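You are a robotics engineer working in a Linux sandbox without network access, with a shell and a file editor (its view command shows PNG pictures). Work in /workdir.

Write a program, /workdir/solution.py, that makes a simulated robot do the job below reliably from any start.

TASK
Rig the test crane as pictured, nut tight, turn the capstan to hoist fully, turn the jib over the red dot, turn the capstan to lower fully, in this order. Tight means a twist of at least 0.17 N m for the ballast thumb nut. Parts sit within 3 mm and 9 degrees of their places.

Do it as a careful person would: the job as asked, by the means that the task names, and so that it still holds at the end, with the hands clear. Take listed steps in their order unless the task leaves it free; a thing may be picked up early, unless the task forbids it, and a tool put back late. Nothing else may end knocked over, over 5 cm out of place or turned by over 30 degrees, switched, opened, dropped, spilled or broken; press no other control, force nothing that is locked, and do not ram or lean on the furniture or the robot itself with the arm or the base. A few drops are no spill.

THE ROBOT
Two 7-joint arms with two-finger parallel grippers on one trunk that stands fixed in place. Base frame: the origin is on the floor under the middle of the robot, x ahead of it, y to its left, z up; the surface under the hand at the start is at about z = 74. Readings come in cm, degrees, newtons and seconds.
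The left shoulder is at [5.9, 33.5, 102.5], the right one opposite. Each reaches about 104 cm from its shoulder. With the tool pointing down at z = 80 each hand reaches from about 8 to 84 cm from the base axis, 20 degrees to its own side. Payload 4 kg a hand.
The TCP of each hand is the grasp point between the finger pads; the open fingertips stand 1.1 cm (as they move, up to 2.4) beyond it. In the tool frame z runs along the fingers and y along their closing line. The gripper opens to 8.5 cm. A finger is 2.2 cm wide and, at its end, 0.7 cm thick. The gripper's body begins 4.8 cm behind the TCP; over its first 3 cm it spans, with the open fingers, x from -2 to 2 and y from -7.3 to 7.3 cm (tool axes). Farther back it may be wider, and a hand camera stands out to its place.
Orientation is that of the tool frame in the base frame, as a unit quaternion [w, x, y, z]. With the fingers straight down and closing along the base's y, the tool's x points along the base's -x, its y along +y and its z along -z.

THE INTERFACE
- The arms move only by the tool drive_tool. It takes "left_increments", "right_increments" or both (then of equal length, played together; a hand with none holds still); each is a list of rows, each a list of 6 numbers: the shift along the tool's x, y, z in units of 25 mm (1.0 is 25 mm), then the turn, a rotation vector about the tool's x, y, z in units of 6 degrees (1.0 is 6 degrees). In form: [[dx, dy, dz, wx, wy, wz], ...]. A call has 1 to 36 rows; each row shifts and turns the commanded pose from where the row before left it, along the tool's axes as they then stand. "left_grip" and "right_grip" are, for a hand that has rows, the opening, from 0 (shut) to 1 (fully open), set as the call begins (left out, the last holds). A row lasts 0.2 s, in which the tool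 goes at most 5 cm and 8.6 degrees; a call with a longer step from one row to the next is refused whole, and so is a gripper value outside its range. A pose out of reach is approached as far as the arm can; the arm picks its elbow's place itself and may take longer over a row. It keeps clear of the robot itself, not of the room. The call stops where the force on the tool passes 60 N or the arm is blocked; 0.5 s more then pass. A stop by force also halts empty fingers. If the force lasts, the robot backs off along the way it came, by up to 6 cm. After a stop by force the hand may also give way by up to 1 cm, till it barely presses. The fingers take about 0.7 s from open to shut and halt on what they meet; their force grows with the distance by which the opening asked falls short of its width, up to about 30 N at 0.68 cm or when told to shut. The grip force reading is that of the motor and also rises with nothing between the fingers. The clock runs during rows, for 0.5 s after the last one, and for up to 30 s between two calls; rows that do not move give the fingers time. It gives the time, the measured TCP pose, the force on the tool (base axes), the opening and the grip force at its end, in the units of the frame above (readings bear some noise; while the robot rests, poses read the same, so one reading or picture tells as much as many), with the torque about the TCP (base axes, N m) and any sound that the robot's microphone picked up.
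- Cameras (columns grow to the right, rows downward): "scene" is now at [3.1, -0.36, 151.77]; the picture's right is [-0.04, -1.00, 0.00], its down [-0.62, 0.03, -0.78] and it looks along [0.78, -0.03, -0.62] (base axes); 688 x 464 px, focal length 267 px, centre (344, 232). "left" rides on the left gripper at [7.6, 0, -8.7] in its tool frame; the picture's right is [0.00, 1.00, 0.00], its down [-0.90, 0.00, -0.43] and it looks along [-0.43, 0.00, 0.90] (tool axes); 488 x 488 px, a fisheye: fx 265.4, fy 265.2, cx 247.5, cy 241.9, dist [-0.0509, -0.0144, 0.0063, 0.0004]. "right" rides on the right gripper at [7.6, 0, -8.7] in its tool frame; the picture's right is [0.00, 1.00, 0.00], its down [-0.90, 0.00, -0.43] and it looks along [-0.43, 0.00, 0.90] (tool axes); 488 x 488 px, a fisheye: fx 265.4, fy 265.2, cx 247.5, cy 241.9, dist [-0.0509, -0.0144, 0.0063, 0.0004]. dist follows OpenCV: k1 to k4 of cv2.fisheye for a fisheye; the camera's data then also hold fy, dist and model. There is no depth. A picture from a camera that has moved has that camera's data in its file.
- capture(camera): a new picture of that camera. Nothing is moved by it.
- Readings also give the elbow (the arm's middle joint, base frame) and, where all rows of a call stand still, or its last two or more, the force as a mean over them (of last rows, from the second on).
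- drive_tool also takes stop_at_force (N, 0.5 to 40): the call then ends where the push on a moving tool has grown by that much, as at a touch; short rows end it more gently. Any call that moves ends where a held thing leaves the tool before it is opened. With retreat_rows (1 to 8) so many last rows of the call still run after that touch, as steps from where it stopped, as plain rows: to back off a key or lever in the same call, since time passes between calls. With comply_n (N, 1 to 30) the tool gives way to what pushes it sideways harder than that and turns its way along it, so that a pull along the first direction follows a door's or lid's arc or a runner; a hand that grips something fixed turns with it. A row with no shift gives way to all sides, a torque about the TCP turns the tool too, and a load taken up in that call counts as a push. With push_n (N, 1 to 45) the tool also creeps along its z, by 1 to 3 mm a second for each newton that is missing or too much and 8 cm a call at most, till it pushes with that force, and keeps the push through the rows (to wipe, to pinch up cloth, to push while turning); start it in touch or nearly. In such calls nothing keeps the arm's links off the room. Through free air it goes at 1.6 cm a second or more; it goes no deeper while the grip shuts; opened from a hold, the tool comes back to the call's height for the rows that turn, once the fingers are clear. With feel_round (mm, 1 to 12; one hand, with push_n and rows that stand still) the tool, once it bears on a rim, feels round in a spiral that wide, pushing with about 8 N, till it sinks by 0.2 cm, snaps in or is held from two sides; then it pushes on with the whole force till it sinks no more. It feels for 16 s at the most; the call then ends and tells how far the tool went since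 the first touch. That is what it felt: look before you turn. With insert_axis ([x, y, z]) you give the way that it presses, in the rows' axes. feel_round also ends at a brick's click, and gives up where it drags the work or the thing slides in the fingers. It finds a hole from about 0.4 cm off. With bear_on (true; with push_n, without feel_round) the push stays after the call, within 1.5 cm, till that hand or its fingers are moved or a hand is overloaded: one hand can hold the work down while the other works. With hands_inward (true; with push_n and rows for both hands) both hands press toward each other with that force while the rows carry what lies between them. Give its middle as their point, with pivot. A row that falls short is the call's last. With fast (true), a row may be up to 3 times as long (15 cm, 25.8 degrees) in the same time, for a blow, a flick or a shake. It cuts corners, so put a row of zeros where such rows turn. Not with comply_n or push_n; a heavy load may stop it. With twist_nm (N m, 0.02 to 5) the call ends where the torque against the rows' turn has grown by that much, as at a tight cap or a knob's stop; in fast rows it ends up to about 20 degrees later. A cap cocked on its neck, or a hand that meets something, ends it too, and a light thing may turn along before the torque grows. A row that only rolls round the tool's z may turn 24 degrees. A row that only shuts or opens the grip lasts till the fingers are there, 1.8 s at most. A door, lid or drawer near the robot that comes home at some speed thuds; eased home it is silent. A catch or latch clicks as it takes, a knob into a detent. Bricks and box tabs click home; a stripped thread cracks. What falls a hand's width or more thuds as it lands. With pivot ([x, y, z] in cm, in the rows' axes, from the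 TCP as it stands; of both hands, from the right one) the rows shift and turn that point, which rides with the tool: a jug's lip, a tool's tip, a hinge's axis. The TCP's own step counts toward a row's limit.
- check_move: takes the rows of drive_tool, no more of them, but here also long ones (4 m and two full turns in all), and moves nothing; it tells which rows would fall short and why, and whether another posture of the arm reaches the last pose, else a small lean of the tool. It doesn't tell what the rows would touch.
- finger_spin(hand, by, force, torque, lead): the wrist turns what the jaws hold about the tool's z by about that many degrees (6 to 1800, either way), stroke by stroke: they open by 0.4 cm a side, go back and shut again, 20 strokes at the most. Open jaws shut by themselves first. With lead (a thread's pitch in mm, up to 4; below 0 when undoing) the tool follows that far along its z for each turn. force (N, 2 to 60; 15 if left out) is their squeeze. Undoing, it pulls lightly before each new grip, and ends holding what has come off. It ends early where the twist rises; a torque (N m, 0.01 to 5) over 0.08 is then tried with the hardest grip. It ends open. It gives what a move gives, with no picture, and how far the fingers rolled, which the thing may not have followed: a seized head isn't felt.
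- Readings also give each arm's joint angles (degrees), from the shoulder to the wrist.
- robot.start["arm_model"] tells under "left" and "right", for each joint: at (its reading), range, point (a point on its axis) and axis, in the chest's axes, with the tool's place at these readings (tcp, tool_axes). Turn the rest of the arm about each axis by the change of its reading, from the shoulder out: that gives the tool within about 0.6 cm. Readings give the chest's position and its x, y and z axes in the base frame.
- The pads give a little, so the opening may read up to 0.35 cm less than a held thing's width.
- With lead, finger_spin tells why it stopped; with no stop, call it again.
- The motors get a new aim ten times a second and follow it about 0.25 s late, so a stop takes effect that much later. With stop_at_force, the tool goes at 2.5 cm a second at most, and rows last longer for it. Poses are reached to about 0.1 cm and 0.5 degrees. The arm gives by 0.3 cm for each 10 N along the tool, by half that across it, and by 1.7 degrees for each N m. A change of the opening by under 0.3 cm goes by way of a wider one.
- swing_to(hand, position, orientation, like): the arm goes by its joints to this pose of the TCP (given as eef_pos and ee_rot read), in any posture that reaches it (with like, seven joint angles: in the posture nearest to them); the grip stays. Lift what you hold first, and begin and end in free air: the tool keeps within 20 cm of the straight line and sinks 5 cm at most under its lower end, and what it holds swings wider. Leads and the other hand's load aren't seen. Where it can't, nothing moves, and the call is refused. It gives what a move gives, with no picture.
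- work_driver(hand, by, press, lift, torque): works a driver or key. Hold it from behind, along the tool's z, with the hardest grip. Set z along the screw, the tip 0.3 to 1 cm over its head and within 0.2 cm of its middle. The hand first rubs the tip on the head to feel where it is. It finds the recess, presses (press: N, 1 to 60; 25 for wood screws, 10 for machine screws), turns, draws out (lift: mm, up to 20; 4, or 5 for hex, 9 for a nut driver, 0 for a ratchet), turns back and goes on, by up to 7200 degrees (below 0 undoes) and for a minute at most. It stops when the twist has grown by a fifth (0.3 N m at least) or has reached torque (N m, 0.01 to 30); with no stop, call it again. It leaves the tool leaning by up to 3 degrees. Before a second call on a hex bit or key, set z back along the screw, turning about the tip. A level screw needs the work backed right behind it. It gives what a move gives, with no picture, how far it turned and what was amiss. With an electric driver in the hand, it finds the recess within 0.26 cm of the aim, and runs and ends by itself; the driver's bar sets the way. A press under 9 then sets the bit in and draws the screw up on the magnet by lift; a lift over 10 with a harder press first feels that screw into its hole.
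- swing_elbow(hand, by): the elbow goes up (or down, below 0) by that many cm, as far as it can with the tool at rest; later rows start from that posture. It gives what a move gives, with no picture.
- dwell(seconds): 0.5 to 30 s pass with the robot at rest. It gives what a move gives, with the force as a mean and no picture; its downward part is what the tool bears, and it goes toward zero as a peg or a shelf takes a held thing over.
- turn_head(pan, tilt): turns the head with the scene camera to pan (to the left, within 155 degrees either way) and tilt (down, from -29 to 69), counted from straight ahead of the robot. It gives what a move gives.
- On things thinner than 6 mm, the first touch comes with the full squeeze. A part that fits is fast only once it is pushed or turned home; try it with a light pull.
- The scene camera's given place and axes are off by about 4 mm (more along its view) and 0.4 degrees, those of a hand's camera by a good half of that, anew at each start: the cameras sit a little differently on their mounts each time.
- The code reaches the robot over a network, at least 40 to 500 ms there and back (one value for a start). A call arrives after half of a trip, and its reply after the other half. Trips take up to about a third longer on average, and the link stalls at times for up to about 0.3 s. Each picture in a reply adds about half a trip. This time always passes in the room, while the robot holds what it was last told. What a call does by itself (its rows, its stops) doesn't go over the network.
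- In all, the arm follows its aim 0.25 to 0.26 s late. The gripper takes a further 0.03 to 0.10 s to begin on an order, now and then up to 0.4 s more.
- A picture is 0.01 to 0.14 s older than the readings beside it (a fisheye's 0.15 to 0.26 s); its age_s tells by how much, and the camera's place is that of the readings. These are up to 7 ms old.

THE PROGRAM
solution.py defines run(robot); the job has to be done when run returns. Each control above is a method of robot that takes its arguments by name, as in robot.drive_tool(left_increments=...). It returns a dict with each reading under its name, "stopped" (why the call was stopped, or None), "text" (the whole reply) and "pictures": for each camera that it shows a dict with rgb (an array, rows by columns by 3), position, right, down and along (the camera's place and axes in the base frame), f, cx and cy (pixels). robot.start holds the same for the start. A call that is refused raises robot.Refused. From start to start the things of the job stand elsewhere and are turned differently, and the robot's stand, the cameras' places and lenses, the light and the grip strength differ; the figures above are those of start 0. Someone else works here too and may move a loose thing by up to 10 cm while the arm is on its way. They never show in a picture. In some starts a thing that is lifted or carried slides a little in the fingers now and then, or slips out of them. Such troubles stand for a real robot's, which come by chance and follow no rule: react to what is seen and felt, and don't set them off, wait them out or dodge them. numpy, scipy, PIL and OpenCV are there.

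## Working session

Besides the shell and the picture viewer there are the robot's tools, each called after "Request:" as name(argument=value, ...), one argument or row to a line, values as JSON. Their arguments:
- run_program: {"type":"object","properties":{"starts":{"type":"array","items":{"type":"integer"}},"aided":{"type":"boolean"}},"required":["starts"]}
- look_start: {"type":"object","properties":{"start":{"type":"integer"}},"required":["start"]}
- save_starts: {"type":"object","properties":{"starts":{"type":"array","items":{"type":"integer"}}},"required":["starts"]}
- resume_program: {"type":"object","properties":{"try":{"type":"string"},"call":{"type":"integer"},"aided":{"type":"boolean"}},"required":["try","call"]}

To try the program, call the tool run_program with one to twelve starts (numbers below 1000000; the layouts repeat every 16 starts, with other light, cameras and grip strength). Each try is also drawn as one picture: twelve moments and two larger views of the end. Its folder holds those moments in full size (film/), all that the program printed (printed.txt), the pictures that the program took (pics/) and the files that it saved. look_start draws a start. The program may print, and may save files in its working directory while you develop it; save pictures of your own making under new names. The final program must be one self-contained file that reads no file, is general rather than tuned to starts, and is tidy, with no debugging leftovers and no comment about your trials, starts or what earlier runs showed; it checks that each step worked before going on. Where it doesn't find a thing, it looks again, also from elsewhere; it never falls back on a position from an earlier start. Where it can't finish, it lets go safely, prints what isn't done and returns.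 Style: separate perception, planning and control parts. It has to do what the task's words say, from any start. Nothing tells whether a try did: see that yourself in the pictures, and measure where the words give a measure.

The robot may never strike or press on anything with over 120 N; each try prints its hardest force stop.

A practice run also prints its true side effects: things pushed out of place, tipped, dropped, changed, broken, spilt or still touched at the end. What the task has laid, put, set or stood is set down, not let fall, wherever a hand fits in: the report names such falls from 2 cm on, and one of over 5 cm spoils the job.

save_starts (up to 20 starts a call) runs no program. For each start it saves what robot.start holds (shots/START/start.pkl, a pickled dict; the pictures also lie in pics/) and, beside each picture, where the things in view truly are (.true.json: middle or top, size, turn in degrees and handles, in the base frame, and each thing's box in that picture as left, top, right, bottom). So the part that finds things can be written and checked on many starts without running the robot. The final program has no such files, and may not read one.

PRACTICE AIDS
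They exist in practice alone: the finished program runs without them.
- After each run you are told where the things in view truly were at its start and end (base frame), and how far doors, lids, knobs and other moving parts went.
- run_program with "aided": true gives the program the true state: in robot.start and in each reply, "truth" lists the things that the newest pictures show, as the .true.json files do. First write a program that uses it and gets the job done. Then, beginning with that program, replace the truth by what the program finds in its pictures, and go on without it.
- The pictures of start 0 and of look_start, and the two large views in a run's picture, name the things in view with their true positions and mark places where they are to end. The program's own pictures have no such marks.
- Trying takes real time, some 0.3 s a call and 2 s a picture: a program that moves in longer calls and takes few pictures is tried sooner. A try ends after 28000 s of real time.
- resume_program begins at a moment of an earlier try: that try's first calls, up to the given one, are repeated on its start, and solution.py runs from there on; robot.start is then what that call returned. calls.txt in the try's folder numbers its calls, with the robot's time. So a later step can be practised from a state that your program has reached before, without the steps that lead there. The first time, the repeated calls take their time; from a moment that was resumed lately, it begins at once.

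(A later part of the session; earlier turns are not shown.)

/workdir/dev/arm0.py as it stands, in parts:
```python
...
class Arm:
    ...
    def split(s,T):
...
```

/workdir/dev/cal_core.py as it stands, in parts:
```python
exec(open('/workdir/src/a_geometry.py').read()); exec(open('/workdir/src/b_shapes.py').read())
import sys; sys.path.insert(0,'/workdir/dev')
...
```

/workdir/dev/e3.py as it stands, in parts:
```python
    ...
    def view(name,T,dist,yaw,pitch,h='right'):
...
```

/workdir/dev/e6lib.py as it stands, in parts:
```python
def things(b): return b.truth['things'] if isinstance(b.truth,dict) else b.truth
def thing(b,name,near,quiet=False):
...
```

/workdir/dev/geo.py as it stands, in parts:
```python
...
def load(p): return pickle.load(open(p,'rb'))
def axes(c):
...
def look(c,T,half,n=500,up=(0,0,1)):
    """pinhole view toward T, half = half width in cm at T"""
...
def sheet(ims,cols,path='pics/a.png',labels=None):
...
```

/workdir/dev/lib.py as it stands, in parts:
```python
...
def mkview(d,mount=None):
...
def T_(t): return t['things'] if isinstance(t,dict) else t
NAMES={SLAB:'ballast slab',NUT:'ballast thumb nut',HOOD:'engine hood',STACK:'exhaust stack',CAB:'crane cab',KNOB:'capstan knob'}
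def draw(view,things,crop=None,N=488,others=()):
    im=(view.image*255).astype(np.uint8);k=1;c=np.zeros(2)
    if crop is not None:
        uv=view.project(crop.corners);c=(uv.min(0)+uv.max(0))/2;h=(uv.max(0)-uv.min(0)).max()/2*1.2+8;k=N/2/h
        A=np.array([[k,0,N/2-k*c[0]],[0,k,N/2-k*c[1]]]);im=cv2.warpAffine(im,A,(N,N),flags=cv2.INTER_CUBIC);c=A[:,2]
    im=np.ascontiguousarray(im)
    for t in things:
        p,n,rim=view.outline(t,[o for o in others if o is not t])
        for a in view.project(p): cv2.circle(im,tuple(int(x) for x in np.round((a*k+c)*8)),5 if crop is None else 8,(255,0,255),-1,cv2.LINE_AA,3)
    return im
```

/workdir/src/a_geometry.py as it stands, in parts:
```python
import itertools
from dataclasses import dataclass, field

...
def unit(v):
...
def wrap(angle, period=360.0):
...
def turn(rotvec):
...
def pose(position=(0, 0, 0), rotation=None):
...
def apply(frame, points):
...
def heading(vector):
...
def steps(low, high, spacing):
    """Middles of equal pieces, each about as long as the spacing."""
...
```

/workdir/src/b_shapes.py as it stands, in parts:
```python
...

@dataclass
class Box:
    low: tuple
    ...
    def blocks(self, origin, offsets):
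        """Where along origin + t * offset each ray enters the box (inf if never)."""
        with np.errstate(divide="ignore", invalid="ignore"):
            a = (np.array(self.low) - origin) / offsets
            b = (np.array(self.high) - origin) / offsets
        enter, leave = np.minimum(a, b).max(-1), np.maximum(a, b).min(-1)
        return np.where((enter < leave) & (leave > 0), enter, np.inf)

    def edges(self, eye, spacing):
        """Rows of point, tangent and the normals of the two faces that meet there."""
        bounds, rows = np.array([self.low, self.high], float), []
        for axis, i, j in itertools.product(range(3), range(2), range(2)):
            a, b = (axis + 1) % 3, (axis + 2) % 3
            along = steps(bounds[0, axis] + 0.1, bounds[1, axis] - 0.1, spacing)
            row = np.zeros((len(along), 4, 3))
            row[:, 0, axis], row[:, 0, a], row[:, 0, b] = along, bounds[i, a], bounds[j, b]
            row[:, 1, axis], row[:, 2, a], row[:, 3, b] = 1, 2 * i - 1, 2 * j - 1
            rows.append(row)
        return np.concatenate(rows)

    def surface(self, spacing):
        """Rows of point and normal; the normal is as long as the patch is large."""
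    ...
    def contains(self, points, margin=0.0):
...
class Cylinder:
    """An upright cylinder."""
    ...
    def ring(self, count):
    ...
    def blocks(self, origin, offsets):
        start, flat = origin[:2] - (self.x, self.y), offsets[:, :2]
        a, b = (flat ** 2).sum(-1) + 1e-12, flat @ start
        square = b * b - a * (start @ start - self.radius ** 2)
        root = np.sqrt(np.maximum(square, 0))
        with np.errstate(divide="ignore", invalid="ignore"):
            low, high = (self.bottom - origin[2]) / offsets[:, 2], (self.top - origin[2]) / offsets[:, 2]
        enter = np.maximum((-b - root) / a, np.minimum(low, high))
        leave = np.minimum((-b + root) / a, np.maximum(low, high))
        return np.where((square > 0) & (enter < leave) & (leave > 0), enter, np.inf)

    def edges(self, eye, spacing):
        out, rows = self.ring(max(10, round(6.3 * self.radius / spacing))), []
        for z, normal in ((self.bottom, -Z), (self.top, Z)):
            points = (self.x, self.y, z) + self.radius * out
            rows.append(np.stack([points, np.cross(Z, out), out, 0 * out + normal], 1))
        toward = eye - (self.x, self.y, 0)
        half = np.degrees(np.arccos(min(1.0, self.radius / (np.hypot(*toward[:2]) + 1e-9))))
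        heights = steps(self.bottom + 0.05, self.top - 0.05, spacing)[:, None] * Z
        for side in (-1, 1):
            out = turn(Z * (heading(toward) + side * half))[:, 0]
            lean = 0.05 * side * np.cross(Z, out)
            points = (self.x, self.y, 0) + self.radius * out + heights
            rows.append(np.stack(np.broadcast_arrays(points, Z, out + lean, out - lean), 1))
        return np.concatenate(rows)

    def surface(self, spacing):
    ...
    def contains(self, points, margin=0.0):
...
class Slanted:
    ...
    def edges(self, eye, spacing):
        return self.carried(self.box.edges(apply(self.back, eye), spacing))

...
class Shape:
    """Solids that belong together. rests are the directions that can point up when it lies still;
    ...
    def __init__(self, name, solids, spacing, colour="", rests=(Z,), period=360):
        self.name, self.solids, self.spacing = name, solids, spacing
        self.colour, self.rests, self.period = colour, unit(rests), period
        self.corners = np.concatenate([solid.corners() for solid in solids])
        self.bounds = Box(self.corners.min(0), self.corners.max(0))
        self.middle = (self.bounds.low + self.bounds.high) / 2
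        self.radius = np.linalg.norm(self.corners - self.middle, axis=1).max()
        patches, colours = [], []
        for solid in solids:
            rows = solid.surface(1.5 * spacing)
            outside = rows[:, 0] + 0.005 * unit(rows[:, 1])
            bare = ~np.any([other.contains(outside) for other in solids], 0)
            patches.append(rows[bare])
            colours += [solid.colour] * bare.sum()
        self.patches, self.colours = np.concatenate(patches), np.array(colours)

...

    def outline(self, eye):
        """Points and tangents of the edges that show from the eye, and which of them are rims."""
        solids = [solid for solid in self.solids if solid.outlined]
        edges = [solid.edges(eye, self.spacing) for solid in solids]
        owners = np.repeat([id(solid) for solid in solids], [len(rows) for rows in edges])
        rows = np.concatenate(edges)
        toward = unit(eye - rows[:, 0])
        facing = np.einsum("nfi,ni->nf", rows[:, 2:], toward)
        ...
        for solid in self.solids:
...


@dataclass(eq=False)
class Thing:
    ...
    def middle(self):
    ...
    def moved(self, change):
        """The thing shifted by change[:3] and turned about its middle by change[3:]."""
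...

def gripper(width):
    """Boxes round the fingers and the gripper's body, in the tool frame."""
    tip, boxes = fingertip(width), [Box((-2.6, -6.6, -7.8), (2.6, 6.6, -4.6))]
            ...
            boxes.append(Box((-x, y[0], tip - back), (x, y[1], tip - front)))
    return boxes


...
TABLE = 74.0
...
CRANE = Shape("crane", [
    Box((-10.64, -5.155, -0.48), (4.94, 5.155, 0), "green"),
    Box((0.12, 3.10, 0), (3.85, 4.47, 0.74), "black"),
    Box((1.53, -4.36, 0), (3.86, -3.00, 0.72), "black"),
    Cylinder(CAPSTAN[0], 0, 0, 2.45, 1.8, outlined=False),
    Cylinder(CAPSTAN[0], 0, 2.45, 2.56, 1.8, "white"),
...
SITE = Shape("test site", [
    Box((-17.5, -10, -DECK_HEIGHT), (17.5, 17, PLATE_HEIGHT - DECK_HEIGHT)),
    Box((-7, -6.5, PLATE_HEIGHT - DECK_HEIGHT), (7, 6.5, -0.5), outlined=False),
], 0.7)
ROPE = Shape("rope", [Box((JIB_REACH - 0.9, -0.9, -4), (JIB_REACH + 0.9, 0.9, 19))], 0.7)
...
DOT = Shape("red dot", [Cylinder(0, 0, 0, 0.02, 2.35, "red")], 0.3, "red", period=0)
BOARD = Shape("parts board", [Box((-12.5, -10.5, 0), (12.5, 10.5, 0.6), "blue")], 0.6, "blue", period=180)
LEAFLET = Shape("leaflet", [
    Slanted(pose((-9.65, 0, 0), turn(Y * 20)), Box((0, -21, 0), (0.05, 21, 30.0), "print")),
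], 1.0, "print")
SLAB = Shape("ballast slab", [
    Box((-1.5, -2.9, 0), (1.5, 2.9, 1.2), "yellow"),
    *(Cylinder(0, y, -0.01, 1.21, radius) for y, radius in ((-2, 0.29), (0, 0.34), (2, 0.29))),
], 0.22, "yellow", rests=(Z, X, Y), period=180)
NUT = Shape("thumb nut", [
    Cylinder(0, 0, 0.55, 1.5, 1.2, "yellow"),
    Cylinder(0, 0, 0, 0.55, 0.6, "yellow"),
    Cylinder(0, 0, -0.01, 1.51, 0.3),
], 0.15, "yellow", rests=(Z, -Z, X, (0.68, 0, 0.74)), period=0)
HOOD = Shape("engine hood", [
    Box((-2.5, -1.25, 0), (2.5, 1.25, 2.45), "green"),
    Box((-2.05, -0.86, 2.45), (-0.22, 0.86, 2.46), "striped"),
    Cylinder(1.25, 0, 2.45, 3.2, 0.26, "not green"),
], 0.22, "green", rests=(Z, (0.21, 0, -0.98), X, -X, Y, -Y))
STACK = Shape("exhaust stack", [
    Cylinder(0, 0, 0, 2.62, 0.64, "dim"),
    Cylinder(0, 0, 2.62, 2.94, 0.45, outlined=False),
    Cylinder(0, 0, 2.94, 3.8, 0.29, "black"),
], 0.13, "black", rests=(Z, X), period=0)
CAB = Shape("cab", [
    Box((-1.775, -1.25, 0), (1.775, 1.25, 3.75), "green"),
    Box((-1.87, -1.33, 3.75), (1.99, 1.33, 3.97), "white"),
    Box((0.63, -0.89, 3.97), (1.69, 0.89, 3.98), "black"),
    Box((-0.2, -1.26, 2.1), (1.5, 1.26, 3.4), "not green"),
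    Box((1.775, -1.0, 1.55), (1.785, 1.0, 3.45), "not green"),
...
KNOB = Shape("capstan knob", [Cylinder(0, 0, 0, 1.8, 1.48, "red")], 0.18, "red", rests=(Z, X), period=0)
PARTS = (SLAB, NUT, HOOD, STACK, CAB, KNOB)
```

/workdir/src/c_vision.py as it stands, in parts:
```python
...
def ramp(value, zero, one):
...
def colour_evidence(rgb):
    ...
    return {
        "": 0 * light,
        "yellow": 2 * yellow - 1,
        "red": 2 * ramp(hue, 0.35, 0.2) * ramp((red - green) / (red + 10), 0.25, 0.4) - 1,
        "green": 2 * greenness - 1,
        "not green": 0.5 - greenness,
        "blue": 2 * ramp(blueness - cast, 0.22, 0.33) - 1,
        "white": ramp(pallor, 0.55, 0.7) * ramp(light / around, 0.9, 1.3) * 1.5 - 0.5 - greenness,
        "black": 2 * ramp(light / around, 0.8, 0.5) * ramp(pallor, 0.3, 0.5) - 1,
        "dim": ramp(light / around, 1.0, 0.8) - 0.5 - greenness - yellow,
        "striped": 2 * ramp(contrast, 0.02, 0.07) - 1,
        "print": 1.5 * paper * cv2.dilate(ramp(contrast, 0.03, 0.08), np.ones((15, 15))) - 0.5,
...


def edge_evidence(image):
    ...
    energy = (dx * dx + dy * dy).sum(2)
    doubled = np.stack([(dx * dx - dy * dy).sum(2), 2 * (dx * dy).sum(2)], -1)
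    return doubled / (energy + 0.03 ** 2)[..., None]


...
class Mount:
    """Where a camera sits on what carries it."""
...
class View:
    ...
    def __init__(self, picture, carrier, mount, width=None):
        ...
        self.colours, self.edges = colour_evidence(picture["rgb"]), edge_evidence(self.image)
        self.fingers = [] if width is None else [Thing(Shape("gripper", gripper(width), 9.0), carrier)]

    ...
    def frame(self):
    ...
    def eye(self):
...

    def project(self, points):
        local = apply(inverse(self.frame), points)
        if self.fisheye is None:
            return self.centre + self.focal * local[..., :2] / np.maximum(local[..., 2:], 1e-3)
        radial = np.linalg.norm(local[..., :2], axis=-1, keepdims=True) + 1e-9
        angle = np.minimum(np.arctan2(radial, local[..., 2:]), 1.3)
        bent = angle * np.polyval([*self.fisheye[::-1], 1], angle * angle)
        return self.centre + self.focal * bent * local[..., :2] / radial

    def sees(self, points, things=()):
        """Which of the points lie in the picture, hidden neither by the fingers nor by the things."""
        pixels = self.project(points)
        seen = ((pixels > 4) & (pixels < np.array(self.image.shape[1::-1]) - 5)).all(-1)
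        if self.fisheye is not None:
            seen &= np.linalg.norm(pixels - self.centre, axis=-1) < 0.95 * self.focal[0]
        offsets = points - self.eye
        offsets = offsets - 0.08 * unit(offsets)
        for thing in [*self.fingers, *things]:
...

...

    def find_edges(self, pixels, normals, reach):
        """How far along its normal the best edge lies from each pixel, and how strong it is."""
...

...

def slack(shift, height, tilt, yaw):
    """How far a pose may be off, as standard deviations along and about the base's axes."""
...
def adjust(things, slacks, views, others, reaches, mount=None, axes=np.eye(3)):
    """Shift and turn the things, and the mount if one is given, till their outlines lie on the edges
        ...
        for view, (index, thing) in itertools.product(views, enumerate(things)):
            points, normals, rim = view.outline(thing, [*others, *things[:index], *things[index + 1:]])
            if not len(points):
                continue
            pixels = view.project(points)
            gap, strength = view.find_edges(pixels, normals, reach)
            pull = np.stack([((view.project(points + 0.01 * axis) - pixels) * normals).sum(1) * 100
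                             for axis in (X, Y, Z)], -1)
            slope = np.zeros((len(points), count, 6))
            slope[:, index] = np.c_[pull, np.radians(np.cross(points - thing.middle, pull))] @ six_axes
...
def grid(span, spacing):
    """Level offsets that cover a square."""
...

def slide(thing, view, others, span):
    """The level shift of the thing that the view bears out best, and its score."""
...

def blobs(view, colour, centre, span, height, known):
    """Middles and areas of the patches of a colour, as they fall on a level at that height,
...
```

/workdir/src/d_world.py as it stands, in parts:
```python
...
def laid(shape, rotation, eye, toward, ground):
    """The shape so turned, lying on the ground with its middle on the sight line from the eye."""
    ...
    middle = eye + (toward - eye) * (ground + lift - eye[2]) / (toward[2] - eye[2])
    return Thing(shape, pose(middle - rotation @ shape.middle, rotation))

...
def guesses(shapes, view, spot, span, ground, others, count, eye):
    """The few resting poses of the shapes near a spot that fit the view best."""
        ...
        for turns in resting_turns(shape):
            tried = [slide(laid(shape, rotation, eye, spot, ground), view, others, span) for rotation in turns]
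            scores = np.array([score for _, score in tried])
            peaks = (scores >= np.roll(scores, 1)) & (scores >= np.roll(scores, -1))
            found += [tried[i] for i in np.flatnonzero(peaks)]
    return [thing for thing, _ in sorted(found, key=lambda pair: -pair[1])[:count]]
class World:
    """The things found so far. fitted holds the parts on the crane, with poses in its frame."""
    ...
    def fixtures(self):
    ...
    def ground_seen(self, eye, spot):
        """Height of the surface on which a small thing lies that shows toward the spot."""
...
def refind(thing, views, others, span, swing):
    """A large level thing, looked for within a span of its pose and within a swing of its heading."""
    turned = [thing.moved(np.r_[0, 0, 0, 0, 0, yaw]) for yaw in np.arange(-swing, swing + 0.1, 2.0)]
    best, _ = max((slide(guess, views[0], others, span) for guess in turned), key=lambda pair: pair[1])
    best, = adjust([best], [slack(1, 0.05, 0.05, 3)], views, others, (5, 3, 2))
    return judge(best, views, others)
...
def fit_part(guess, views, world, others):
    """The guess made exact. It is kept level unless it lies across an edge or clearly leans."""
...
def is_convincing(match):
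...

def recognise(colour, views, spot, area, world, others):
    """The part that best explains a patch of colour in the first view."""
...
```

```bash
cd /workdir; python3 - <<'E'
s=open('src/b_shapes.py').read()
s=s.replace("turn(Y * 20)","turn(Y * 28)").replace('Cylinder(0, 0, 0.55, 1.5, 1.2, "yellow")','Cylinder(0, 0, 0.55, 1.5, 1.2, "brass")').replace('Cylinder(0, 0, 0, 0.55, 0.6, "yellow")','Cylinder(0, 0, 0, 0.55, 0.6, "brass")').replace('0.15, "yellow", rests=(Z, -Z, X','0.15, "brass", rests=(Z, -Z, X')
open('src/b_shapes.py','w').write(s)
s=open('src/c_vision.py').read()
s=s.replace('''        "yellow": 2 * yellow - 1,
''','''        "yellow": 2 * yellow - 1,
        "brass": 2 * np.maximum(yellow, 0.7 * ramp(light, 215, 240)) - 1,
''')
open('src/c_vision.py','w').write(s)
s=open('src/d_world.py').read()
a=s.index('def recognise')
s=s[:a]+'''def recognise(shapes, views, spot, span, world, others):
    """The part that best explains what the first view shows toward a spot."""
    ground = world.ground_seen(views[0].eye, spot)
    tried = guesses(shapes, views[0], spot, span, ground, others, 6, views[0].eye)
    return max((fit_part(guess, views, world, others) for guess in tried), key=lambda match: match.score)


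# The colours that give parts away: the parts that have them, and the patch's least and greatest area.
GIVEAWAYS = {"yellow": ((SLAB, NUT), 0.8, 70), "green": ((HOOD, CAB), 1.5, 70),
             "red": ((KNOB,), 2, 25), "black": ((STACK,), 0.2, 12)}


def scan(views, centre, span, world, wanted=PARTS):
    """The parts that lie within a span of the centre, as far as the first view shows them."""
    found = []
    for colour, (shapes, least, most) in GIVEAWAYS.items():
        if not set(shapes) & set(wanted):
            continue
        tried = []
        while True:
            others = world.fixtures() + [match.thing for match in found]
            known = [thing for thing in others if thing.shape not in (BOARD, SITE)] + [world.dot, Thing(ROPE, world.crane.pose)]
            patches = [(spot, area) for spot, area in blobs(views[0], colour, centre, span, TABLE + 1.5, filter(None, known))
                       if least < area < most and all(np.linalg.norm(spot - old) > 1 for old in tried)]
            if not patches:
                break
            spot, area = patches[0]
            tried.append(spot)
            match = recognise(shapes, views, spot, 2.0 if colour == "black" else 0.5 + 0.35 * np.sqrt(area), world, others)
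            match.area = area
            ALL.append(match)
            if is_convincing(match):
                found.append(match)
    return found
ALL=[]
'''
open('src/d_world.py','w').write(s)
E
python3 dev/t_cal.py >/dev/null
cat > dev/t_scan.py <<'E'
exec(open('/workdir/dev/lib.py').read())
store=pickle.load(open('dev/store.pkl','rb'))
def truth_err(m,T):
    c=[t for t in T if t['name']==NAMES[m.thing.shape]]
    if not c: return None,None
    t=min(c,key=lambda t:np.linalg.norm(m.thing.middle-t['centre']));e=m.thing.middle-t['centre']
    per=m.thing.shape.period
    return t,np.r_[e,m.thing.tilt-t['tilt'],wrap(heading(m.thing.pose[:3,0])-t['yaw'],per) if per and t['tilt']<40 else 0]
ims=[];lab=[]
for run,(c,s,b,l,mr,ml) in store.items():
    if sys.argv[1:] and run.split('start')[1] not in sys.argv[1].split(','): continue
    w=World();w.crane,w.site,w.board,w.leaflet=Thing(CRANE,c),Thing(SITE,s),Thing(BOARD,b),Thing(LEAFLET,l)
    w.dot=Thing(DOT,c@pose((-7.44,12.84,-5.38)))
    for i in range(6):
        d=geo.load(f'{run}/s{i}.pkl');v=mkview(d,Mount(ml));T=T_(d['truth']);ALL.clear();t0=time.time()
        centre=v.eye+v.frame[:3,2]*(75-v.eye[2])/v.frame[2,2]
        F=scan([v],centre,17,w);hit=[]
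        print(run,i,'%.1fs'%(time.time()-t0),len(ALL),'tried')
        for m in ALL:
            t,e=truth_err(m,T);good=t is not None and np.linalg.norm(e[:2])<1
            if good and is_convincing(m): hit.append(t)
            flag=('ok ' if good and abs(e[3])<12 and abs(e[4])<10 else 'POSE' if good else 'FALSE') if is_convincing(m) else ('MISSED' if good else 'rej')
            if flag!='rej' or m.rim>.4: print('   ',flag,m.thing.shape.name[-5:],np.round([m.score,m.colour,m.rim,m.shown,m.area],2),e.round(2) if good else m.thing.middle.round(1),t['tilt'] if good else '')
            if flag in('POSE','FALSE','MISSED'): ims.append(draw(v,[m.thing],m.thing,240));lab.append(f'{run[14:]} s{i} {flag}')
        for t in T:
            if t['name'] in NAMES.values() and t not in hit and max(abs(np.array(t['centre'])-centre)[:2])<15 and v.sees(np.array([t['centre']],float))[0]:
                print('    notfound',t['name'],t['centre']);ims.append(draw(v,[],Thing(NUT,pose(t['centre'])),240));lab.append(f'{run[14:]} s{i} nf')
if ims: geo.sheet(ims[:40],8,labels=lab)
E
python3 dev/t_scan.py 7,10
```

```text
runs/007_start10 0 31.4s 12 tried
    ok   slab [31.79  0.92  0.91  0.93 21.48] [-0.   -0.13 -0.08  0.05 -0.01] 0
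    ok   slab [35.25  0.97  0.89  1.   20.92] [-0.15 -0.11 -0.02  0.03  1.01] 0
    ok   slab [32.31  0.96  0.86  1.   18.6 ] [-0.15 -0.27 -0.12 -9.82 -0.28] 19
    POSE b nut [7.66 0.9  0.68 0.9  5.48] [  0.25  -0.46   0.   179.98   0.  ] 0
    MISSED cab [15.2   0.9   0.91  0.23  4.48] [-4.3000e-01 -1.7000e-01  1.0000e-02  1.7999e+02 -6.8000e-01] 0
    ok   knob [11.42  1.    0.93  1.    7.92] [ 0.19 -0.3  -1.23 -9.65  0.  ] 21
    rej stack [1.21 0.5  0.68 0.13 0.72] [68.1 13.1 75.1] 
    rej stack [1.26 0.5  0.84 0.16 0.6 ] [64.5 42.2 74.6] 
    rej stack [1.53 0.5  0.43 0.72 0.24] [52.5 11.1 74.6] 
runs/007_start10 1 18.1s 10 tried
    ok   slab [33.02  0.9   0.9   0.95 21.32] [-0.06 -0.07 -0.08  0.04  0.14] 0
    ok   slab [30.83  1.    0.93  1.   19.08] [-0.1  -0.01 -0.43 -8.98  1.07] 19
    POSE b nut [7.8  0.93 0.64 0.91 5.08] [ 2.3000e-01 -6.0000e-02 -0.0000e+00  1.7999e+02  0.0000e+00] 0
    ok   knob [12.57  0.99  0.87  0.98 10.16] [-0.01  0.19 -0.71 -8.41  0.  ] 21
    rej stack [1.12 0.5  0.92 0.14 0.64] [64.9 26.1 74.6] 
    rej stack [0.36 0.98 0.49 0.03 0.64] [65.3 -1.8 76.3] 
    MISSED stack [2.79 0.25 0.58 0.88 0.48] [-0.14 -0.25  0.    0.04  0.  ] 0
    rej stack [1.08 0.5  0.72 0.11 0.4 ] [66.9 -3.1 76.1] 
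    notfound exhaust stack [42.9, 4.8, 75.9]
runs/007_start10 2 16.4s 9 tried
    ok   slab [33.15  0.96  0.92  1.   15.84] [-0.01 -0.07 -0.11  0.08 -0.45] 0
    ok  b nut [7.74 0.89 0.91 0.94 5.08] [-0.11 -0.16 -0.01  0.01  0.  ] 0
    rej stack [1.47 0.5  0.68 0.21 0.68] [ 57.2 -12.4  76.1] 
    rej stack [1.43 0.5  0.92 0.2  0.44] [80.1 19.4 74.6] 
    rej stack [1.23 0.5  0.8  0.2  0.28] [ 83.7 -13.3  74.6] 
    rej stack [1.49 0.5  0.66 0.21 0.24] [ 57.2 -12.4  76.1] 
runs/007_start10 3 16.0s 4 tried
    ok   slab [35.09  0.98  0.94  1.   19.4 ] [-0.08 -0.11 -0.13  0.08 -0.24] 0
    ok   hood [31.27  0.94  0.72  0.97 23.6 ] [ 0.09  0.11 -0.47 -0.23 -0.54] 17
runs/007_start10 4 29.3s 6 tried
    ok   slab [38.15  0.96  0.92  1.   20.76] [-0.08 -0.26 -0.06  0.05 -0.07] 0
    ok   hood [30.6   0.97  0.68  0.94 21.76] [ 0.1  -0.24 -0.46 -2.46 -0.41] 17
    ok  cab [41.15  0.79  0.88  0.98  7.72] [-0.19 -0.24 -0.07  0.12 -0.43] 0
runs/007_start10 5 53.5s 14 tried
    ok   slab [37.66  0.94  0.92  1.   21.  ] [-0.07 -0.14 -0.1   0.06  0.09] 0
    ok   slab [38.08  0.98  0.89  1.   20.44] [-0.18 -0.17 -0.03  0.04  0.62] 0
    ok   slab [35.15  0.99  0.92  0.98  8.44] [-0.27 -0.42 -0.53 -2.95  2.33] 19
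    ok  b nut [7.98 0.95 0.88 0.96 5.28] [-0.13 -0.21 -0.02  0.01  0.  ] 0
    rej b nut [0.76 0.52 0.48 0.85 0.92] [77.4 33.2 75.4] 
    ok   hood [30.43  0.97  0.68  0.99 23.12] [-0.05 -0.08 -0.29 -1.98  0.07] 17
    ok  cab [33.01  0.77  0.84  0.9   9.44] [-0.27 -0.14 -0.03  0.07 -0.56] 0
    POSE  knob [10.55  1.    0.91  0.99  3.84] [ -0.22  -0.21  -0.3  -17.6    0.  ] 21
    rej stack [2.52 0.22 0.51 0.93 1.12] [86.5 17.9 74.7] 
    rej stack [1.28 0.5  0.83 0.16 0.8 ] [77.  38.  74.6] 
    rej stack [1.35 0.5  0.95 0.16 0.76] [81.4  7.1 74.6] 
    rej stack [0.99 0.   0.4  1.   0.32] [52.7 20.3 74.7] 
runs/007_start7 0 38.8s 8 tried
    ok   slab [30.21  0.94  0.95  1.   16.24] [ 0.11  0.05 -0.05  0.06 -0.28] 0
    POSE  hood [30.96  0.9   0.68  0.99 19.12] [ 0.16  0.47 -0.54 86.91 -0.41] 0
    ok  cab [34.63  0.96  0.69  1.   18.48] [ 0.24 -0.02 -0.13 -0.21  0.  ] 89
    ok  stack [3.92 0.82 0.6  0.89 2.48] [ 0.09  0.1  -0.01  0.02  0.  ] 0
    rej stack [1.75 0.5  0.84 0.21 0.48] [63.3 43.7 75.8] 
    rej stack [1.85 0.5  0.45 0.62 0.28] [64.  34.6 74.6] 
runs/007_start7 1 28.3s 10 tried
    ok   slab [35.17  0.92  0.88  1.   23.04] [ 0.39  0.09 -0.21  0.06  0.67] 0
    ok   slab [38.17  0.97  0.88  1.   19.84] [ 0.16 -0.02 -0.07  0.04 -0.05] 0
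    ok   hood [34.25  0.9   0.81  0.99 19.4 ] [ 0.21  0.08 -0.28  0.02  0.07] 0
    rej stack [1.63 0.5  0.62 0.74 2.04] [63.6 32.  74.6] 
    rej stack [1.77 0.96 0.46 0.57 1.88] [54.6  4.8 74.4] 
    rej stack [1.48 0.5  0.71 0.21 1.12] [64.   5.4 77.3] 
    ok  stack [3.1  0.8  0.5  0.87 0.8 ] [ 0.14  0.05 -0.    0.03  0.  ] 0
    rej stack [1.56 0.5  0.73 0.19 0.64] [64.  26.7 75. ] 
    rej stack [1.01 0.5  0.93 0.1  0.28] [65.1  1.4 76.1] 
runs/007_start7 2 42.0s 17 tried
    ok   slab [38.56  0.92  0.91  1.   21.2 ] [ 0.26 -0.01 -0.2   0.07  0.27] 0
    ok  b nut [8.47 0.98 0.69 0.88 6.8 ] [ 0.07 -0.06  0.    0.    0.  ] 90
    ok   hood [34.5   0.97  0.78  0.99 19.92] [ 0.17  0.02 -0.28  0.07 -0.05] 0
    rej stack [1.67 0.25 0.74 0.26 0.96] [79.7 21.2 74.7] 
    rej stack [1.2  0.5  0.69 0.23 0.56] [57.2 -7.1 76.1] 
    rej stack [1.45 0.5  0.93 0.15 0.36] [84.  -8.4 74.6] 
runs/007_start7 3 16.4s 10 tried
    ok   slab [32.48  0.98  0.83  1.   21.64] [0.37 0.   0.02 0.08 0.06] 0
    ok   slab [37.67  0.96  0.9   1.   19.28] [ 0.35 -0.03 -0.14  0.06  0.32] 0
    ok  b nut [8.32 0.99 0.67 0.89 6.52] [ 0.24 -0.04  0.03 -0.    0.  ] 90
    ok   knob [11.04  0.89  0.8   1.   10.24] [ 0.36 -0.03 -0.23 -9.82  0.  ] 17
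    rej stack [1.95 0.14 0.79 0.27 1.92] [94.3 30.5 75.8] 
    rej stack [1.47 0.19 0.67 0.26 0.32] [100.1  32.   75.8] 
runs/007_start7 4 15.4s 11 tried
    ok   slab [30.81  0.99  0.78  1.   21.32] [ 0.14  0.04 -0.03  0.01 -0.88] 0
    ok   slab [38.96  0.91  0.92  1.   14.24] [ 0.23  0.04 -0.21  0.06  0.3 ] 0
    ok   knob [10.    0.87  0.79  1.    9.44] [ 0.16  0.08 -0.31 -9.47  0.  ] 17
    rej stack [2.   0.29 0.79 0.28 1.88] [93.5 46.6 75.8] 
    rej stack [2.14 0.54 0.44 0.93 0.48] [88.5 27.1 74.6] 
    rej stack [2.15 0.53 0.49 0.93 0.32] [87.7 27.1 74.7] 
runs/007_start7 5 38.3s 9 tried
    ok   slab [30.4   0.99  0.78  0.99 22.32] [ 0.05  0.   -0.01  0.05 -0.93] 0
    ok   slab [36.5   0.93  0.9   1.   21.28] [ 0.19  0.03 -0.22  0.07  0.36] 0
    POSE  hood [27.35  0.9   0.64  0.99 16.36] [  0.25   0.46  -0.73  85.57 179.83] 0
    ok  cab [28.41  0.98  0.61  1.   15.8 ] [ 0.18  0.04 -0.04  1.01  0.  ] 89
    ok   knob [9.75 0.88 0.8  0.98 9.68] [ 0.2   0.1  -0.41 -8.85  0.  ] 17
    rej stack [1.8  0.98 0.74 0.29 0.4 ] [77.  40.6 74.6] 
    rej stack [1.92 0.5  0.78 0.25 0.24] [77.2 40.7 74.6] 
```

```bash
cd /workdir; cat > dev/tmp.py <<'E'
exec(open('/workdir/dev/lib.py').read())
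import cProfile,pstats
store=pickle.load(open('dev/store.pkl','rb'))
run='runs/007_start7';c,s,b,l,mr,ml=store[run]
w=World();w.crane,w.site,w.board,w.leaflet=Thing(CRANE,c),Thing(SITE,s),Thing(BOARD,b),Thing(LEAFLET,l)
w.dot=Thing(DOT,c@pose((-7.44,12.84,-5.38)))
v=mkview(geo.load(f'{run}/s5.pkl'),Mount(ml));centre=v.eye+v.frame[:3,2]*(75-v.eye[2])/v.frame[2,2]
cProfile.run('scan([v],centre,17,w)','/tmp/p')
pstats.Stats('/tmp/p').sort_stats('cumtime').print_stats(28)
E
python3 dev/tmp.py | cut -c1-150; nproc; uptime
```

```text
Mon Dec 21 21:29:38 2026    /tmp/p

         4633340 function calls (4626398 primitive calls) in 45.754 seconds

   Ordered by: cumulative time
   List reduced from 242 to 28 due to restriction <28>

   ncalls  tottime  percall  cumtime  percall filename:lineno(function)
        1    0.000    0.000   45.759   45.759 {built-in method builtins.exec}
        1    0.000    0.000   45.759   45.759 <string>:1(<module>)
        1    0.001    0.001   45.759   45.759 /workdir/src/d_world.py:127(scan)
        9    0.001    0.000   45.537    5.060 /workdir/src/d_world.py:115(recognise)
        9    0.011    0.001   40.471    4.497 /workdir/src/d_world.py:24(guesses)
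     1820    3.513    0.002   40.463    0.022 /workdir/src/c_vision.py:137(rate)
      861    0.060    0.000   40.038    0.047 /workdir/src/c_vision.py:214(slide)
    15643    6.657    0.000   16.506    0.001 /workdir/src/c_vision.py:82(project)
     2163    0.231    0.000   15.277    0.007 /workdir/src/c_vision.py:104(outline)
     3996    1.197    0.000   11.993    0.003 /workdir/src/c_vision.py:91(sees)
    31707    0.340    0.000    8.744    0.000 /workdir/src/b_shapes.py:205(blocks)
     2163    0.826    0.000    8.448    0.004 /workdir/src/b_shapes.py:172(outline)
    31707    0.630    0.000    7.012    0.000 /workdir/src/b_shapes.py:165(blocks)
   245485    6.029    0.000    6.029    0.000 {method 'reduce' of 'numpy.ufunc' objects}
    53405    2.976    0.000    5.962    0.000 /workdir/src/b_shapes.py:13(blocks)
61944/55098    0.031    0.000    5.089    0.000 {built-in method builtins.max}
       58    0.000    0.000    5.061    0.087 /workdir/src/d_world.py:119(<genexpr>)
       49    0.004    0.000    5.061    0.103 /workdir/src/d_world.py:100(fit_part)
     2826    0.672    0.000    3.852    0.001 /workdir/src/b_shapes.py:79(edges)
       98    0.235    0.002    3.847    0.039 /workdir/src/c_vision.py:171(adjust)
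    57007    3.576    0.000    3.623    0.000 /workdir/src/a_geometry.py:57(apply)
     4590    0.887    0.000    2.233    0.000 /workdir/src/b_shapes.py:21(edges)
     6983    0.079    0.000    1.987    0.000 /workdir/src/c_vision.py:51(lookup)
    50177    0.865    0.000    1.820    0.000 /workdir/src/a_geometry.py:53(inverse)
     6983    1.700    0.000    1.700    0.000 {remap}


2
 21:29:38 up  2:46,  0 users,  load average: 0.70, 0.70, 0.56
```

View /workdir/pics/a.png

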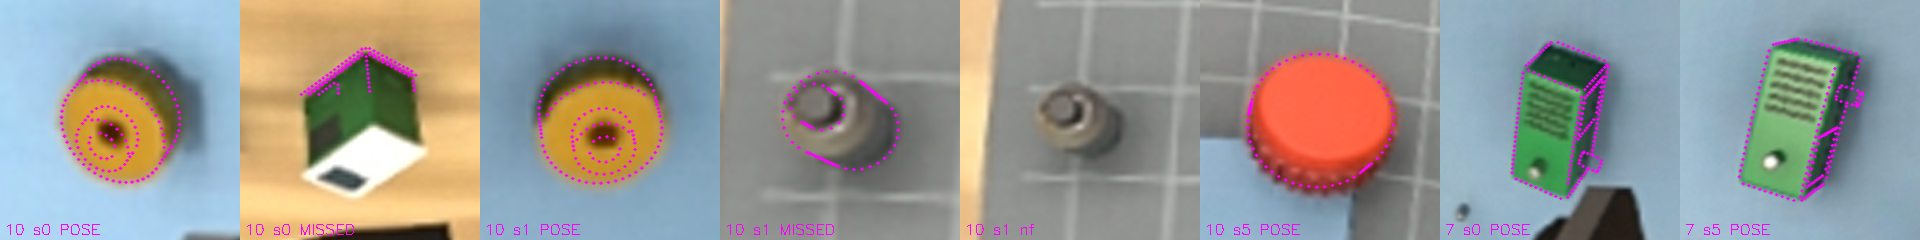

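```bash
cd /workdir; python3 - <<'E'
s=open('src/b_shapes.py').read()
s=s.replace('''        """Where along origin + t * offset each ray enters the box (inf if never)."""
        with np.errstate(divide="ignore", invalid="ignore"):
            a = (np.array(self.low) - origin) / offsets
            b = (np.array(self.high) - origin) / offsets
        enter, leave = np.minimum(a, b).max(-1), np.maximum(a, b).min(-1)
''','''        """Where along origin + t * offset each ray enters the box (inf if never)."""
        enter, leave = -np.inf, np.inf
        for axis in range(3):
            scale = 1 / (offsets[:, axis] + 1e-12)
            a, b = (self.low[axis] - origin[..., axis]) * scale, (self.high[axis] - origin[..., axis]) * scale
            enter, leave = np.maximum(enter, np.minimum(a, b)), np.minimum(leave, np.maximum(a, b))
''')
s=s.replace("def edges(self, eye, spacing):","def edges(self, spacing):").replace("self.box.edges(apply(self.back, eye), spacing)","self.box.edges(spacing)")
a=s.index("        start, flat = origin[:2]");b=s.index("        enter = np.maximum((-b - root)")
s=s[:a]+'''        x, y, (dx, dy, dz) = origin[..., 0] - self.x, origin[..., 1] - self.y, offsets.T + 1e-12
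        a, b = dx * dx + dy * dy, x * dx + y * dy
        square = b * b - a * (x * x + y * y - self.radius ** 2)
        root = np.sqrt(np.maximum(square, 0))
        low, high = (self.bottom - origin[..., 2]) / dz, (self.top - origin[..., 2]) / dz
'''+s[b:]
a=s.index("        toward = eye - (self.x");b=s.index("        return np.concatenate(rows)",a)
s=s[:a]+'''        out = self.ring(24)
        lean = np.tan(np.pi / 24) * np.cross(Z, out)
        for z in steps(self.bottom + 0.05, self.top - 0.05, spacing):
            rows.append(np.stack([(self.x, self.y, z) + self.radius * out, 0 * out + Z, out + lean, out - lean], 1))
'''+s[b:]
a=s.index("        patches, colours = [], []");b=s.index("@dataclass(eq=False)")
s=s[:a]+'''        self.patches, self.patch_owners = self.bare([solid.surface(1.5 * spacing) for solid in solids])
        self.colours = np.array([solid.colour for solid in solids])[self.patch_owners]
        self.edges, self.edge_owners = self.bare([solid.edges(spacing)[:None if solid.outlined else 0]
                                                  for solid in solids])
        self.sharp = (self.edges[:, 2] * self.edges[:, 3]).sum(1) < 0.5

    def bare(self, groups):
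        """The rows of all the solids that no other solid covers, and whose they are."""
        rows, owners = np.concatenate(groups), np.repeat(range(len(groups)), [len(group) for group in groups])
        outside = rows[:, 0] + 0.005 * unit(rows[:, 1] if rows.shape[1] == 2 else rows[:, 2] + rows[:, 3])
        covered = np.any([solid.contains(outside) for solid in self.solids], 0)
        return rows[~covered], owners[~covered]

    def blocks(self, origin, offsets):
        entry = self.bounds.blocks(origin, offsets)
        near = np.isfinite(entry)
        if near.any():
            entry[near] = np.min([solid.blocks(origin, offsets[near]) for solid in self.solids], 0)
        return entry

    def unhidden(self, eyes, points, owners):
        offsets = points - eyes
        offsets -= 0.06 * unit(offsets)
        return np.all([(solid.blocks(eyes, offsets) > 1) | (owners == index)
                       for index, solid in enumerate(self.solids)], 0)

    def outline(self, eyes):
        """The edge points that show, as indices of eye and of edge, and which of them are rims."""
        points, normals = self.edges[:, 0], self.edges[:, 2:]
        facing = [eyes @ normals[:, side].T - (points * normals[:, side]).sum(1) for side in (0, 1)]
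        least = np.minimum(*facing)
        rim = (np.maximum(*facing) > 0) & (least < 0)
        crease = self.sharp & (least > 0.25 * np.linalg.norm(eyes - self.middle, axis=1, keepdims=True))
        eye, edge = np.nonzero(rim | crease)
        shown = self.unhidden(eyes[eye], points[edge], self.edge_owners[edge])
        return eye[shown], edge[shown], rim[eye, edge][shown]

    def faces(self, eyes):
        """The patches that show, as indices of eye and of patch, and how large they look."""
        points, normals = self.patches[:, 0], self.patches[:, 1]
        eye, patch = np.nonzero(eyes @ normals.T > (points * normals).sum(1))
        shown = self.unhidden(eyes[eye], points[patch], self.patch_owners[patch])
        eye, patch = eye[shown], patch[shown]
        return eye, patch, (normals[patch] * unit(eyes[eye] - points[patch])).sum(1)


'''+s[b:]
open('src/b_shapes.py','w').write(s)

s=open('src/c_vision.py').read()
a=s.index("    def project(self");b=s.index("    def sees(")
s=s[:a]+'''    def project(self, points):
        frame = self.frame
        x, y, z = np.moveaxis((points - frame[:3, 3]) @ frame[:3, :3], -1, 0)
        if self.fisheye is None:
            scale = 1 / np.maximum(z, 1e-3)
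        else:
            radial = np.sqrt(x * x + y * y) + 1e-9
            angle = np.minimum(np.arctan2(radial, z), 1.3)
            scale = angle * np.polyval([*self.fisheye[::-1], 1], angle * angle) / radial
        return self.centre + self.focal * np.stack([x * scale, y * scale], -1)

    def linearise(self, points):
        """The points' pixels, and how these move for each cm along the base's axes."""
        pixels = self.project(points + 0.01 * np.eye(4, 3)[:, None])
        return pixels[3], 100 * (pixels[:3] - pixels[3]).transpose(1, 0, 2)

'''+s[b:]
a=s.index("    def outline(self");b=s.index("    def find_edges(")
s=s[:a]+'''    def eyes(self, poses):
        return np.einsum("kji,kj->ki", poses[:, :3, :3], self.eye - poses[:, :3, 3])

    def outline(self, shape, poses, others):
        """The edge points that show of a shape in each of the poses: which pose, the point, its pixel,
        how that moves, the edge's normal in the picture and whether it is a rim."""
        which, edge, rim = shape.outline(self.eyes(poses))
        points, tangents = np.einsum("nij,nkj->kni", poses[which, :3, :3], shape.edges[edge, :2])
        points = points + poses[which, :3, 3]
        seen = self.sees(points, others)
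        pixels, moves = self.linearise(points[seen])
        along = unit(np.einsum("ni,nij->nj", tangents[seen], moves))
        return which[seen], points[seen], pixels, moves, along[:, ::-1] * (-1, 1), rim[seen]

'''+s[b:]
a=s.index("@dataclass\nclass Match");b=s.index("def slack(")
s=s[:a]+'''def gather(image, pixels, moves, offsets):
    """The image's values at each pixel (rows) once its point is shifted by each offset (columns)."""
    columns, rows = (np.float32(pixels[:, axis, None]) + np.float32(moves[:, :, axis]) @ np.float32(offsets.T)
                     for axis in (0, 1))
    pieces = [cv2.remap(image, columns[i:i + 30000], rows[i:i + 30000], cv2.INTER_LINEAR)
              for i in range(0, len(rows), 30000)]
    return np.concatenate(pieces) if pieces else rows


def rate(shape, poses, view, others, offsets):
    """The evidence for a shape in each of the poses (rows), shifted by each of the offsets (columns).
    Also, for the first of them, what was found and what was sought of its colour, rim and area."""
    def total(which, weights, values):
        return np.float32((which == np.arange(len(poses))[:, None]) * weights) @ values

    which, patch, areas = shape.faces(view.eyes(poses))
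    points = np.einsum("nij,nj->ni", poses[which, :3, :3], shape.patches[patch, 0]) + poses[which, :3, 3]
    seen = view.sees(points, others)
    scores, tally = np.zeros((len(poses), len(offsets))), np.zeros((3, 2))
    tally[2] = areas[seen].sum(), areas.sum()
    for colour in set(shape.colours[patch[seen]]) - {""}:
        mine = seen & (shape.colours[patch] == colour)
        found = total(which[mine], areas[mine], gather(view.colours[colour], *view.linearise(points[mine]), offsets))
        scores += found
        if colour == shape.colour:
            tally[0] = (found[0, 0] + areas[mine].sum()) / 2, areas[mine].sum()
    which, _, pixels, moves, normals, rim = view.outline(shape, poses, others)
    doubled = normals[:, 0] ** 2 - normals[:, 1] ** 2, 2 * normals.prod(1)
    edges = sum(gather(image, pixels, moves, offsets) * np.float32(part[:, None])
                for image, part in zip(view.edges, doubled))
    tally[1] = edges[rim, 0].sum(), rim.sum()
    weight = 0.3 * shape.radius * shape.spacing
    return scores + total(which, weight, edges - np.float32(0.1 + 0.3 * rim[:, None])), tally


@dataclass
class Match:
    """How well pictures bear out a thing: a score, and the shares found of its colour, rim and area."""
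    thing: Thing
    score: float
    colour: float
    rim: float
    shown: float


def judge(thing, views, others):
    scores, tallies = zip(*(rate(thing.shape, thing.pose[None], view, others, np.zeros((1, 3))) for view in views))
    found, sought = np.sum(tallies, 0).T
    return Match(thing, float(np.sum(scores)), *(found / (sought + 1e-6)))


'''+s[b:]
s=s.replace('''            points, normals, rim = view.outline(thing, [*others, *things[:index], *things[index + 1:]])
''','''            rest = [*others, *things[:index], *things[index + 1:]]
            _, points, pixels, moves, normals, rim = view.outline(thing.shape, thing.pose[None], rest)
''').replace('''            pixels = view.project(points)
            gap, strength''','''            gap, strength''').replace('''            pull = np.stack([((view.project(points + 0.01 * axis) - pixels) * normals).sum(1) * 100
                             for axis in (X, Y, Z)], -1)
''','''            pull = np.einsum("nij,nj->ni", moves, normals)
''')
a=s.index("def slide(");b=s.index("def blobs(")
s=s[:a]+'''def slide(shape, poses, view, others, span):
    """Each of the poses shifted level, within a span, to where the view bears it out best; and the scores."""
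    poses = np.array(poses)
    for spacing in (max(span / 5, shape.spacing), shape.spacing / 2):
        offsets = grid(span, spacing)
        scores, _ = rate(shape, poses, view, others, offsets)
        poses[:, :3, 3] += offsets[scores.argmax(1)]
        span = 0.6 * spacing
    return poses, scores.max(1)


'''+s[b:]
s=s.replace('''    doubled = np.stack([(dx * dx - dy * dy).sum(2), 2 * (dx * dy).sum(2)], -1)
    return doubled / (energy + 0.03 ** 2)[..., None]''','''    return np.stack([(dx * dx - dy * dy).sum(2), 2 * (dx * dy).sum(2)]) / (energy + 0.03 ** 2)''')
s=s.replace('''        "": 0 * light,\n''','').replace('"not green": 0.5 - greenness','"not green": 1.5 - 2.5 * greenness').replace('2 * ramp(light / around, 0.8, 0.5) * ramp','2 * ramp(light / around, 0.88, 0.6) * ramp').replace('"striped": 2 * ramp(contrast, 0.02, 0.07) - 1','"striped": 3 * ramp(contrast, 0.02, 0.07) - 1')
s=s.replace('[Thing(Shape("gripper", gripper(width), 9.0), carrier)]','[Thing(gripper(round(width, 1)), carrier)]')
open('src/c_vision.py','w').write(s)

s=open('src/b_shapes.py').read()
s=s.replace('''def gripper(width):
    """Boxes round the fingers and the gripper's body, in the tool frame."""''','''@functools.cache
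def gripper(width):
    """The fingers at this opening and the gripper's body, in the tool frame."""''').replace("    return boxes\n",'    return Shape("gripper", boxes, 1.0)\n')
open('src/b_shapes.py','w').write(s)
s=open('src/a_geometry.py').read()
s=s.replace("import itertools\n","import functools\nimport itertools\n")
open('src/a_geometry.py','w').write(s)

s=open('src/d_world.py').read()
s=s.replace('''    return Thing(shape, pose(middle - rotation @ shape.middle, rotation))''','''    return pose(middle - rotation @ shape.middle, rotation)''')
s=s.replace('''            tried = [slide(laid(shape, rotation, eye, spot, ground), view, others, span) for rotation in turns]
            scores = np.array([score for _, score in tried])
''','''            poses = [laid(shape, rotation, eye, spot, ground) for rotation in turns]
            poses, scores = slide(shape, poses, view, others, span)
''').replace("found += [tried[i] for i in np.flatnonzero(peaks)]","found += [(Thing(shape, poses[i]), scores[i]) for i in np.flatnonzero(peaks)]")
s=s.replace('''    turned = [thing.moved(np.r_[0, 0, 0, 0, 0, yaw]) for yaw in np.arange(-swing, swing + 0.1, 2.0)]
    best, _ = max((slide(guess, views[0], others, span) for guess in turned), key=lambda pair: pair[1])
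    best, = adjust([best], [slack(1, 0.05, 0.05, 3)], views, others, (5, 3, 2))''','''    turned = [thing.moved(np.r_[0, 0, 0, 0, 0, yaw]).pose for yaw in np.arange(-swing, swing + 0.1, 2.0)]
    poses, scores = slide(thing.shape, turned, views[0], others, span)
    best, = adjust([Thing(thing.shape, poses[scores.argmax()])], [slack(1, 0.01, 0.01, 3)], views, others, (5, 3, 2))''')
open('src/d_world.py','w').write(s)
s=open('dev/lib.py').read()
s=s.replace('''p,n,rim=view.outline(t,[o for o in others if o is not t])''','''p=view.outline(t.shape,t.pose[None],[o for o in others if o is not t])[1]''')
open('dev/lib.py','w').write(s)
E
export OMP_NUM_THREADS=1 OPENBLAS_NUM_THREADS=1; python3 dev/tmp.py | cut -c1-150 | head -30; python3 dev/t_scene.py | head -12
```

```text
Mon Dec 21 21:31:13 2026    /tmp/p

         898259 function calls (897703 primitive calls) in 11.585 seconds

   Ordered by: cumulative time
   List reduced from 237 to 28 due to restriction <28>

   ncalls  tottime  percall  cumtime  percall filename:lineno(function)
        1    0.000    0.000   11.586   11.586 {built-in method builtins.exec}
        1    0.000    0.000   11.586   11.586 <string>:1(<module>)
        1    0.001    0.001   11.586   11.586 /workdir/src/d_world.py:127(scan)
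       13    0.001    0.000   11.314    0.870 /workdir/src/d_world.py:115(recognise)
      260    0.561    0.002    6.466    0.025 /workdir/src/c_vision.py:146(rate)
  569/125    0.001    0.000    5.899    0.047 {built-in method builtins.max}
       87    0.001    0.000    5.898    0.068 /workdir/src/d_world.py:119(<genexpr>)
       74    0.007    0.000    5.897    0.080 /workdir/src/d_world.py:100(fit_part)
       13    0.007    0.001    5.408    0.416 /workdir/src/d_world.py:24(guesses)
       56    0.010    0.000    4.955    0.088 /workdir/src/c_vision.py:235(slide)
      778    0.219    0.000    4.305    0.006 /workdir/src/c_vision.py:112(outline)
      148    0.348    0.002    4.232    0.029 /workdir/src/c_vision.py:193(adjust)
     1055    0.550    0.001    3.879    0.004 /workdir/src/c_vision.py:96(sees)
     8865    0.115    0.000    2.646    0.000 /workdir/src/b_shapes.py:215(blocks)
     8865    0.223    0.000    2.096    0.000 /workdir/src/b_shapes.py:165(blocks)
    15150    1.843    0.000    1.850    0.000 /workdir/src/b_shapes.py:13(blocks)
      148    0.008    0.000    1.589    0.011 /workdir/src/c_vision.py:182(judge)
      296    0.003    0.000    1.568    0.005 /workdir/src/c_vision.py:183(<genexpr>)
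     1017    0.114    0.000    1.317    0.001 /workdir/src/c_vision.py:137(gather)
     2347    0.633    0.000    1.159    0.000 /workdir/src/c_vision.py:80(project)
     2542    0.992    0.000    0.992    0.000 {remap}
     1275    0.133    0.000    0.863    0.001 /workdir/src/c_vision.py:91(linearise)
007_start10/ [1.  1.  0.8]
   jib [ 61.9 -17.9  80.7] -90.8 [312.96   0.99   0.67   1.  ] ([62.5, -17.5, 80.7], None)
   crane parts board [65.9 14.  74. ] -0.7 [430.31   0.88   0.63   1.  ] []
   leaflet [93.3 -3.9 74. ] 0.5 [1.68394e+03 9.30000e-01 9.60000e-01 1.00000e+00] []
007_start11/ [1.  0.6 1.2]
   jib [ 62.8 -27.6  80.7] -90.2 [342.59   0.98   0.71   1.  ] ([62.5, -27.5, 80.7], None)
   crane parts board [66.5  4.6 74. ] 0.1 [642.51   0.91   0.88   1.  ] []
   leaflet [ 95.4 -10.7  74. ] -0.1 [1.61832e+03 9.60000e-01 8.20000e-01 1.00000e+00] []
007_start13/ [1.  0.7 1. ]
   jib [ 63.3 -12.2  80.7] -90.2 [274.53   0.98   0.62   1.  ] ([62.5, -12.5, 80.7], None)
   crane parts board [66.8 19.6 74. ] 0.5 [571.7    0.95   0.67   1.  ] []
   leaflet [94.6  3.9 74. ] -1.7 [1.73625e+03 9.50000e-01 9.60000e-01 1.00000e+00] []
```

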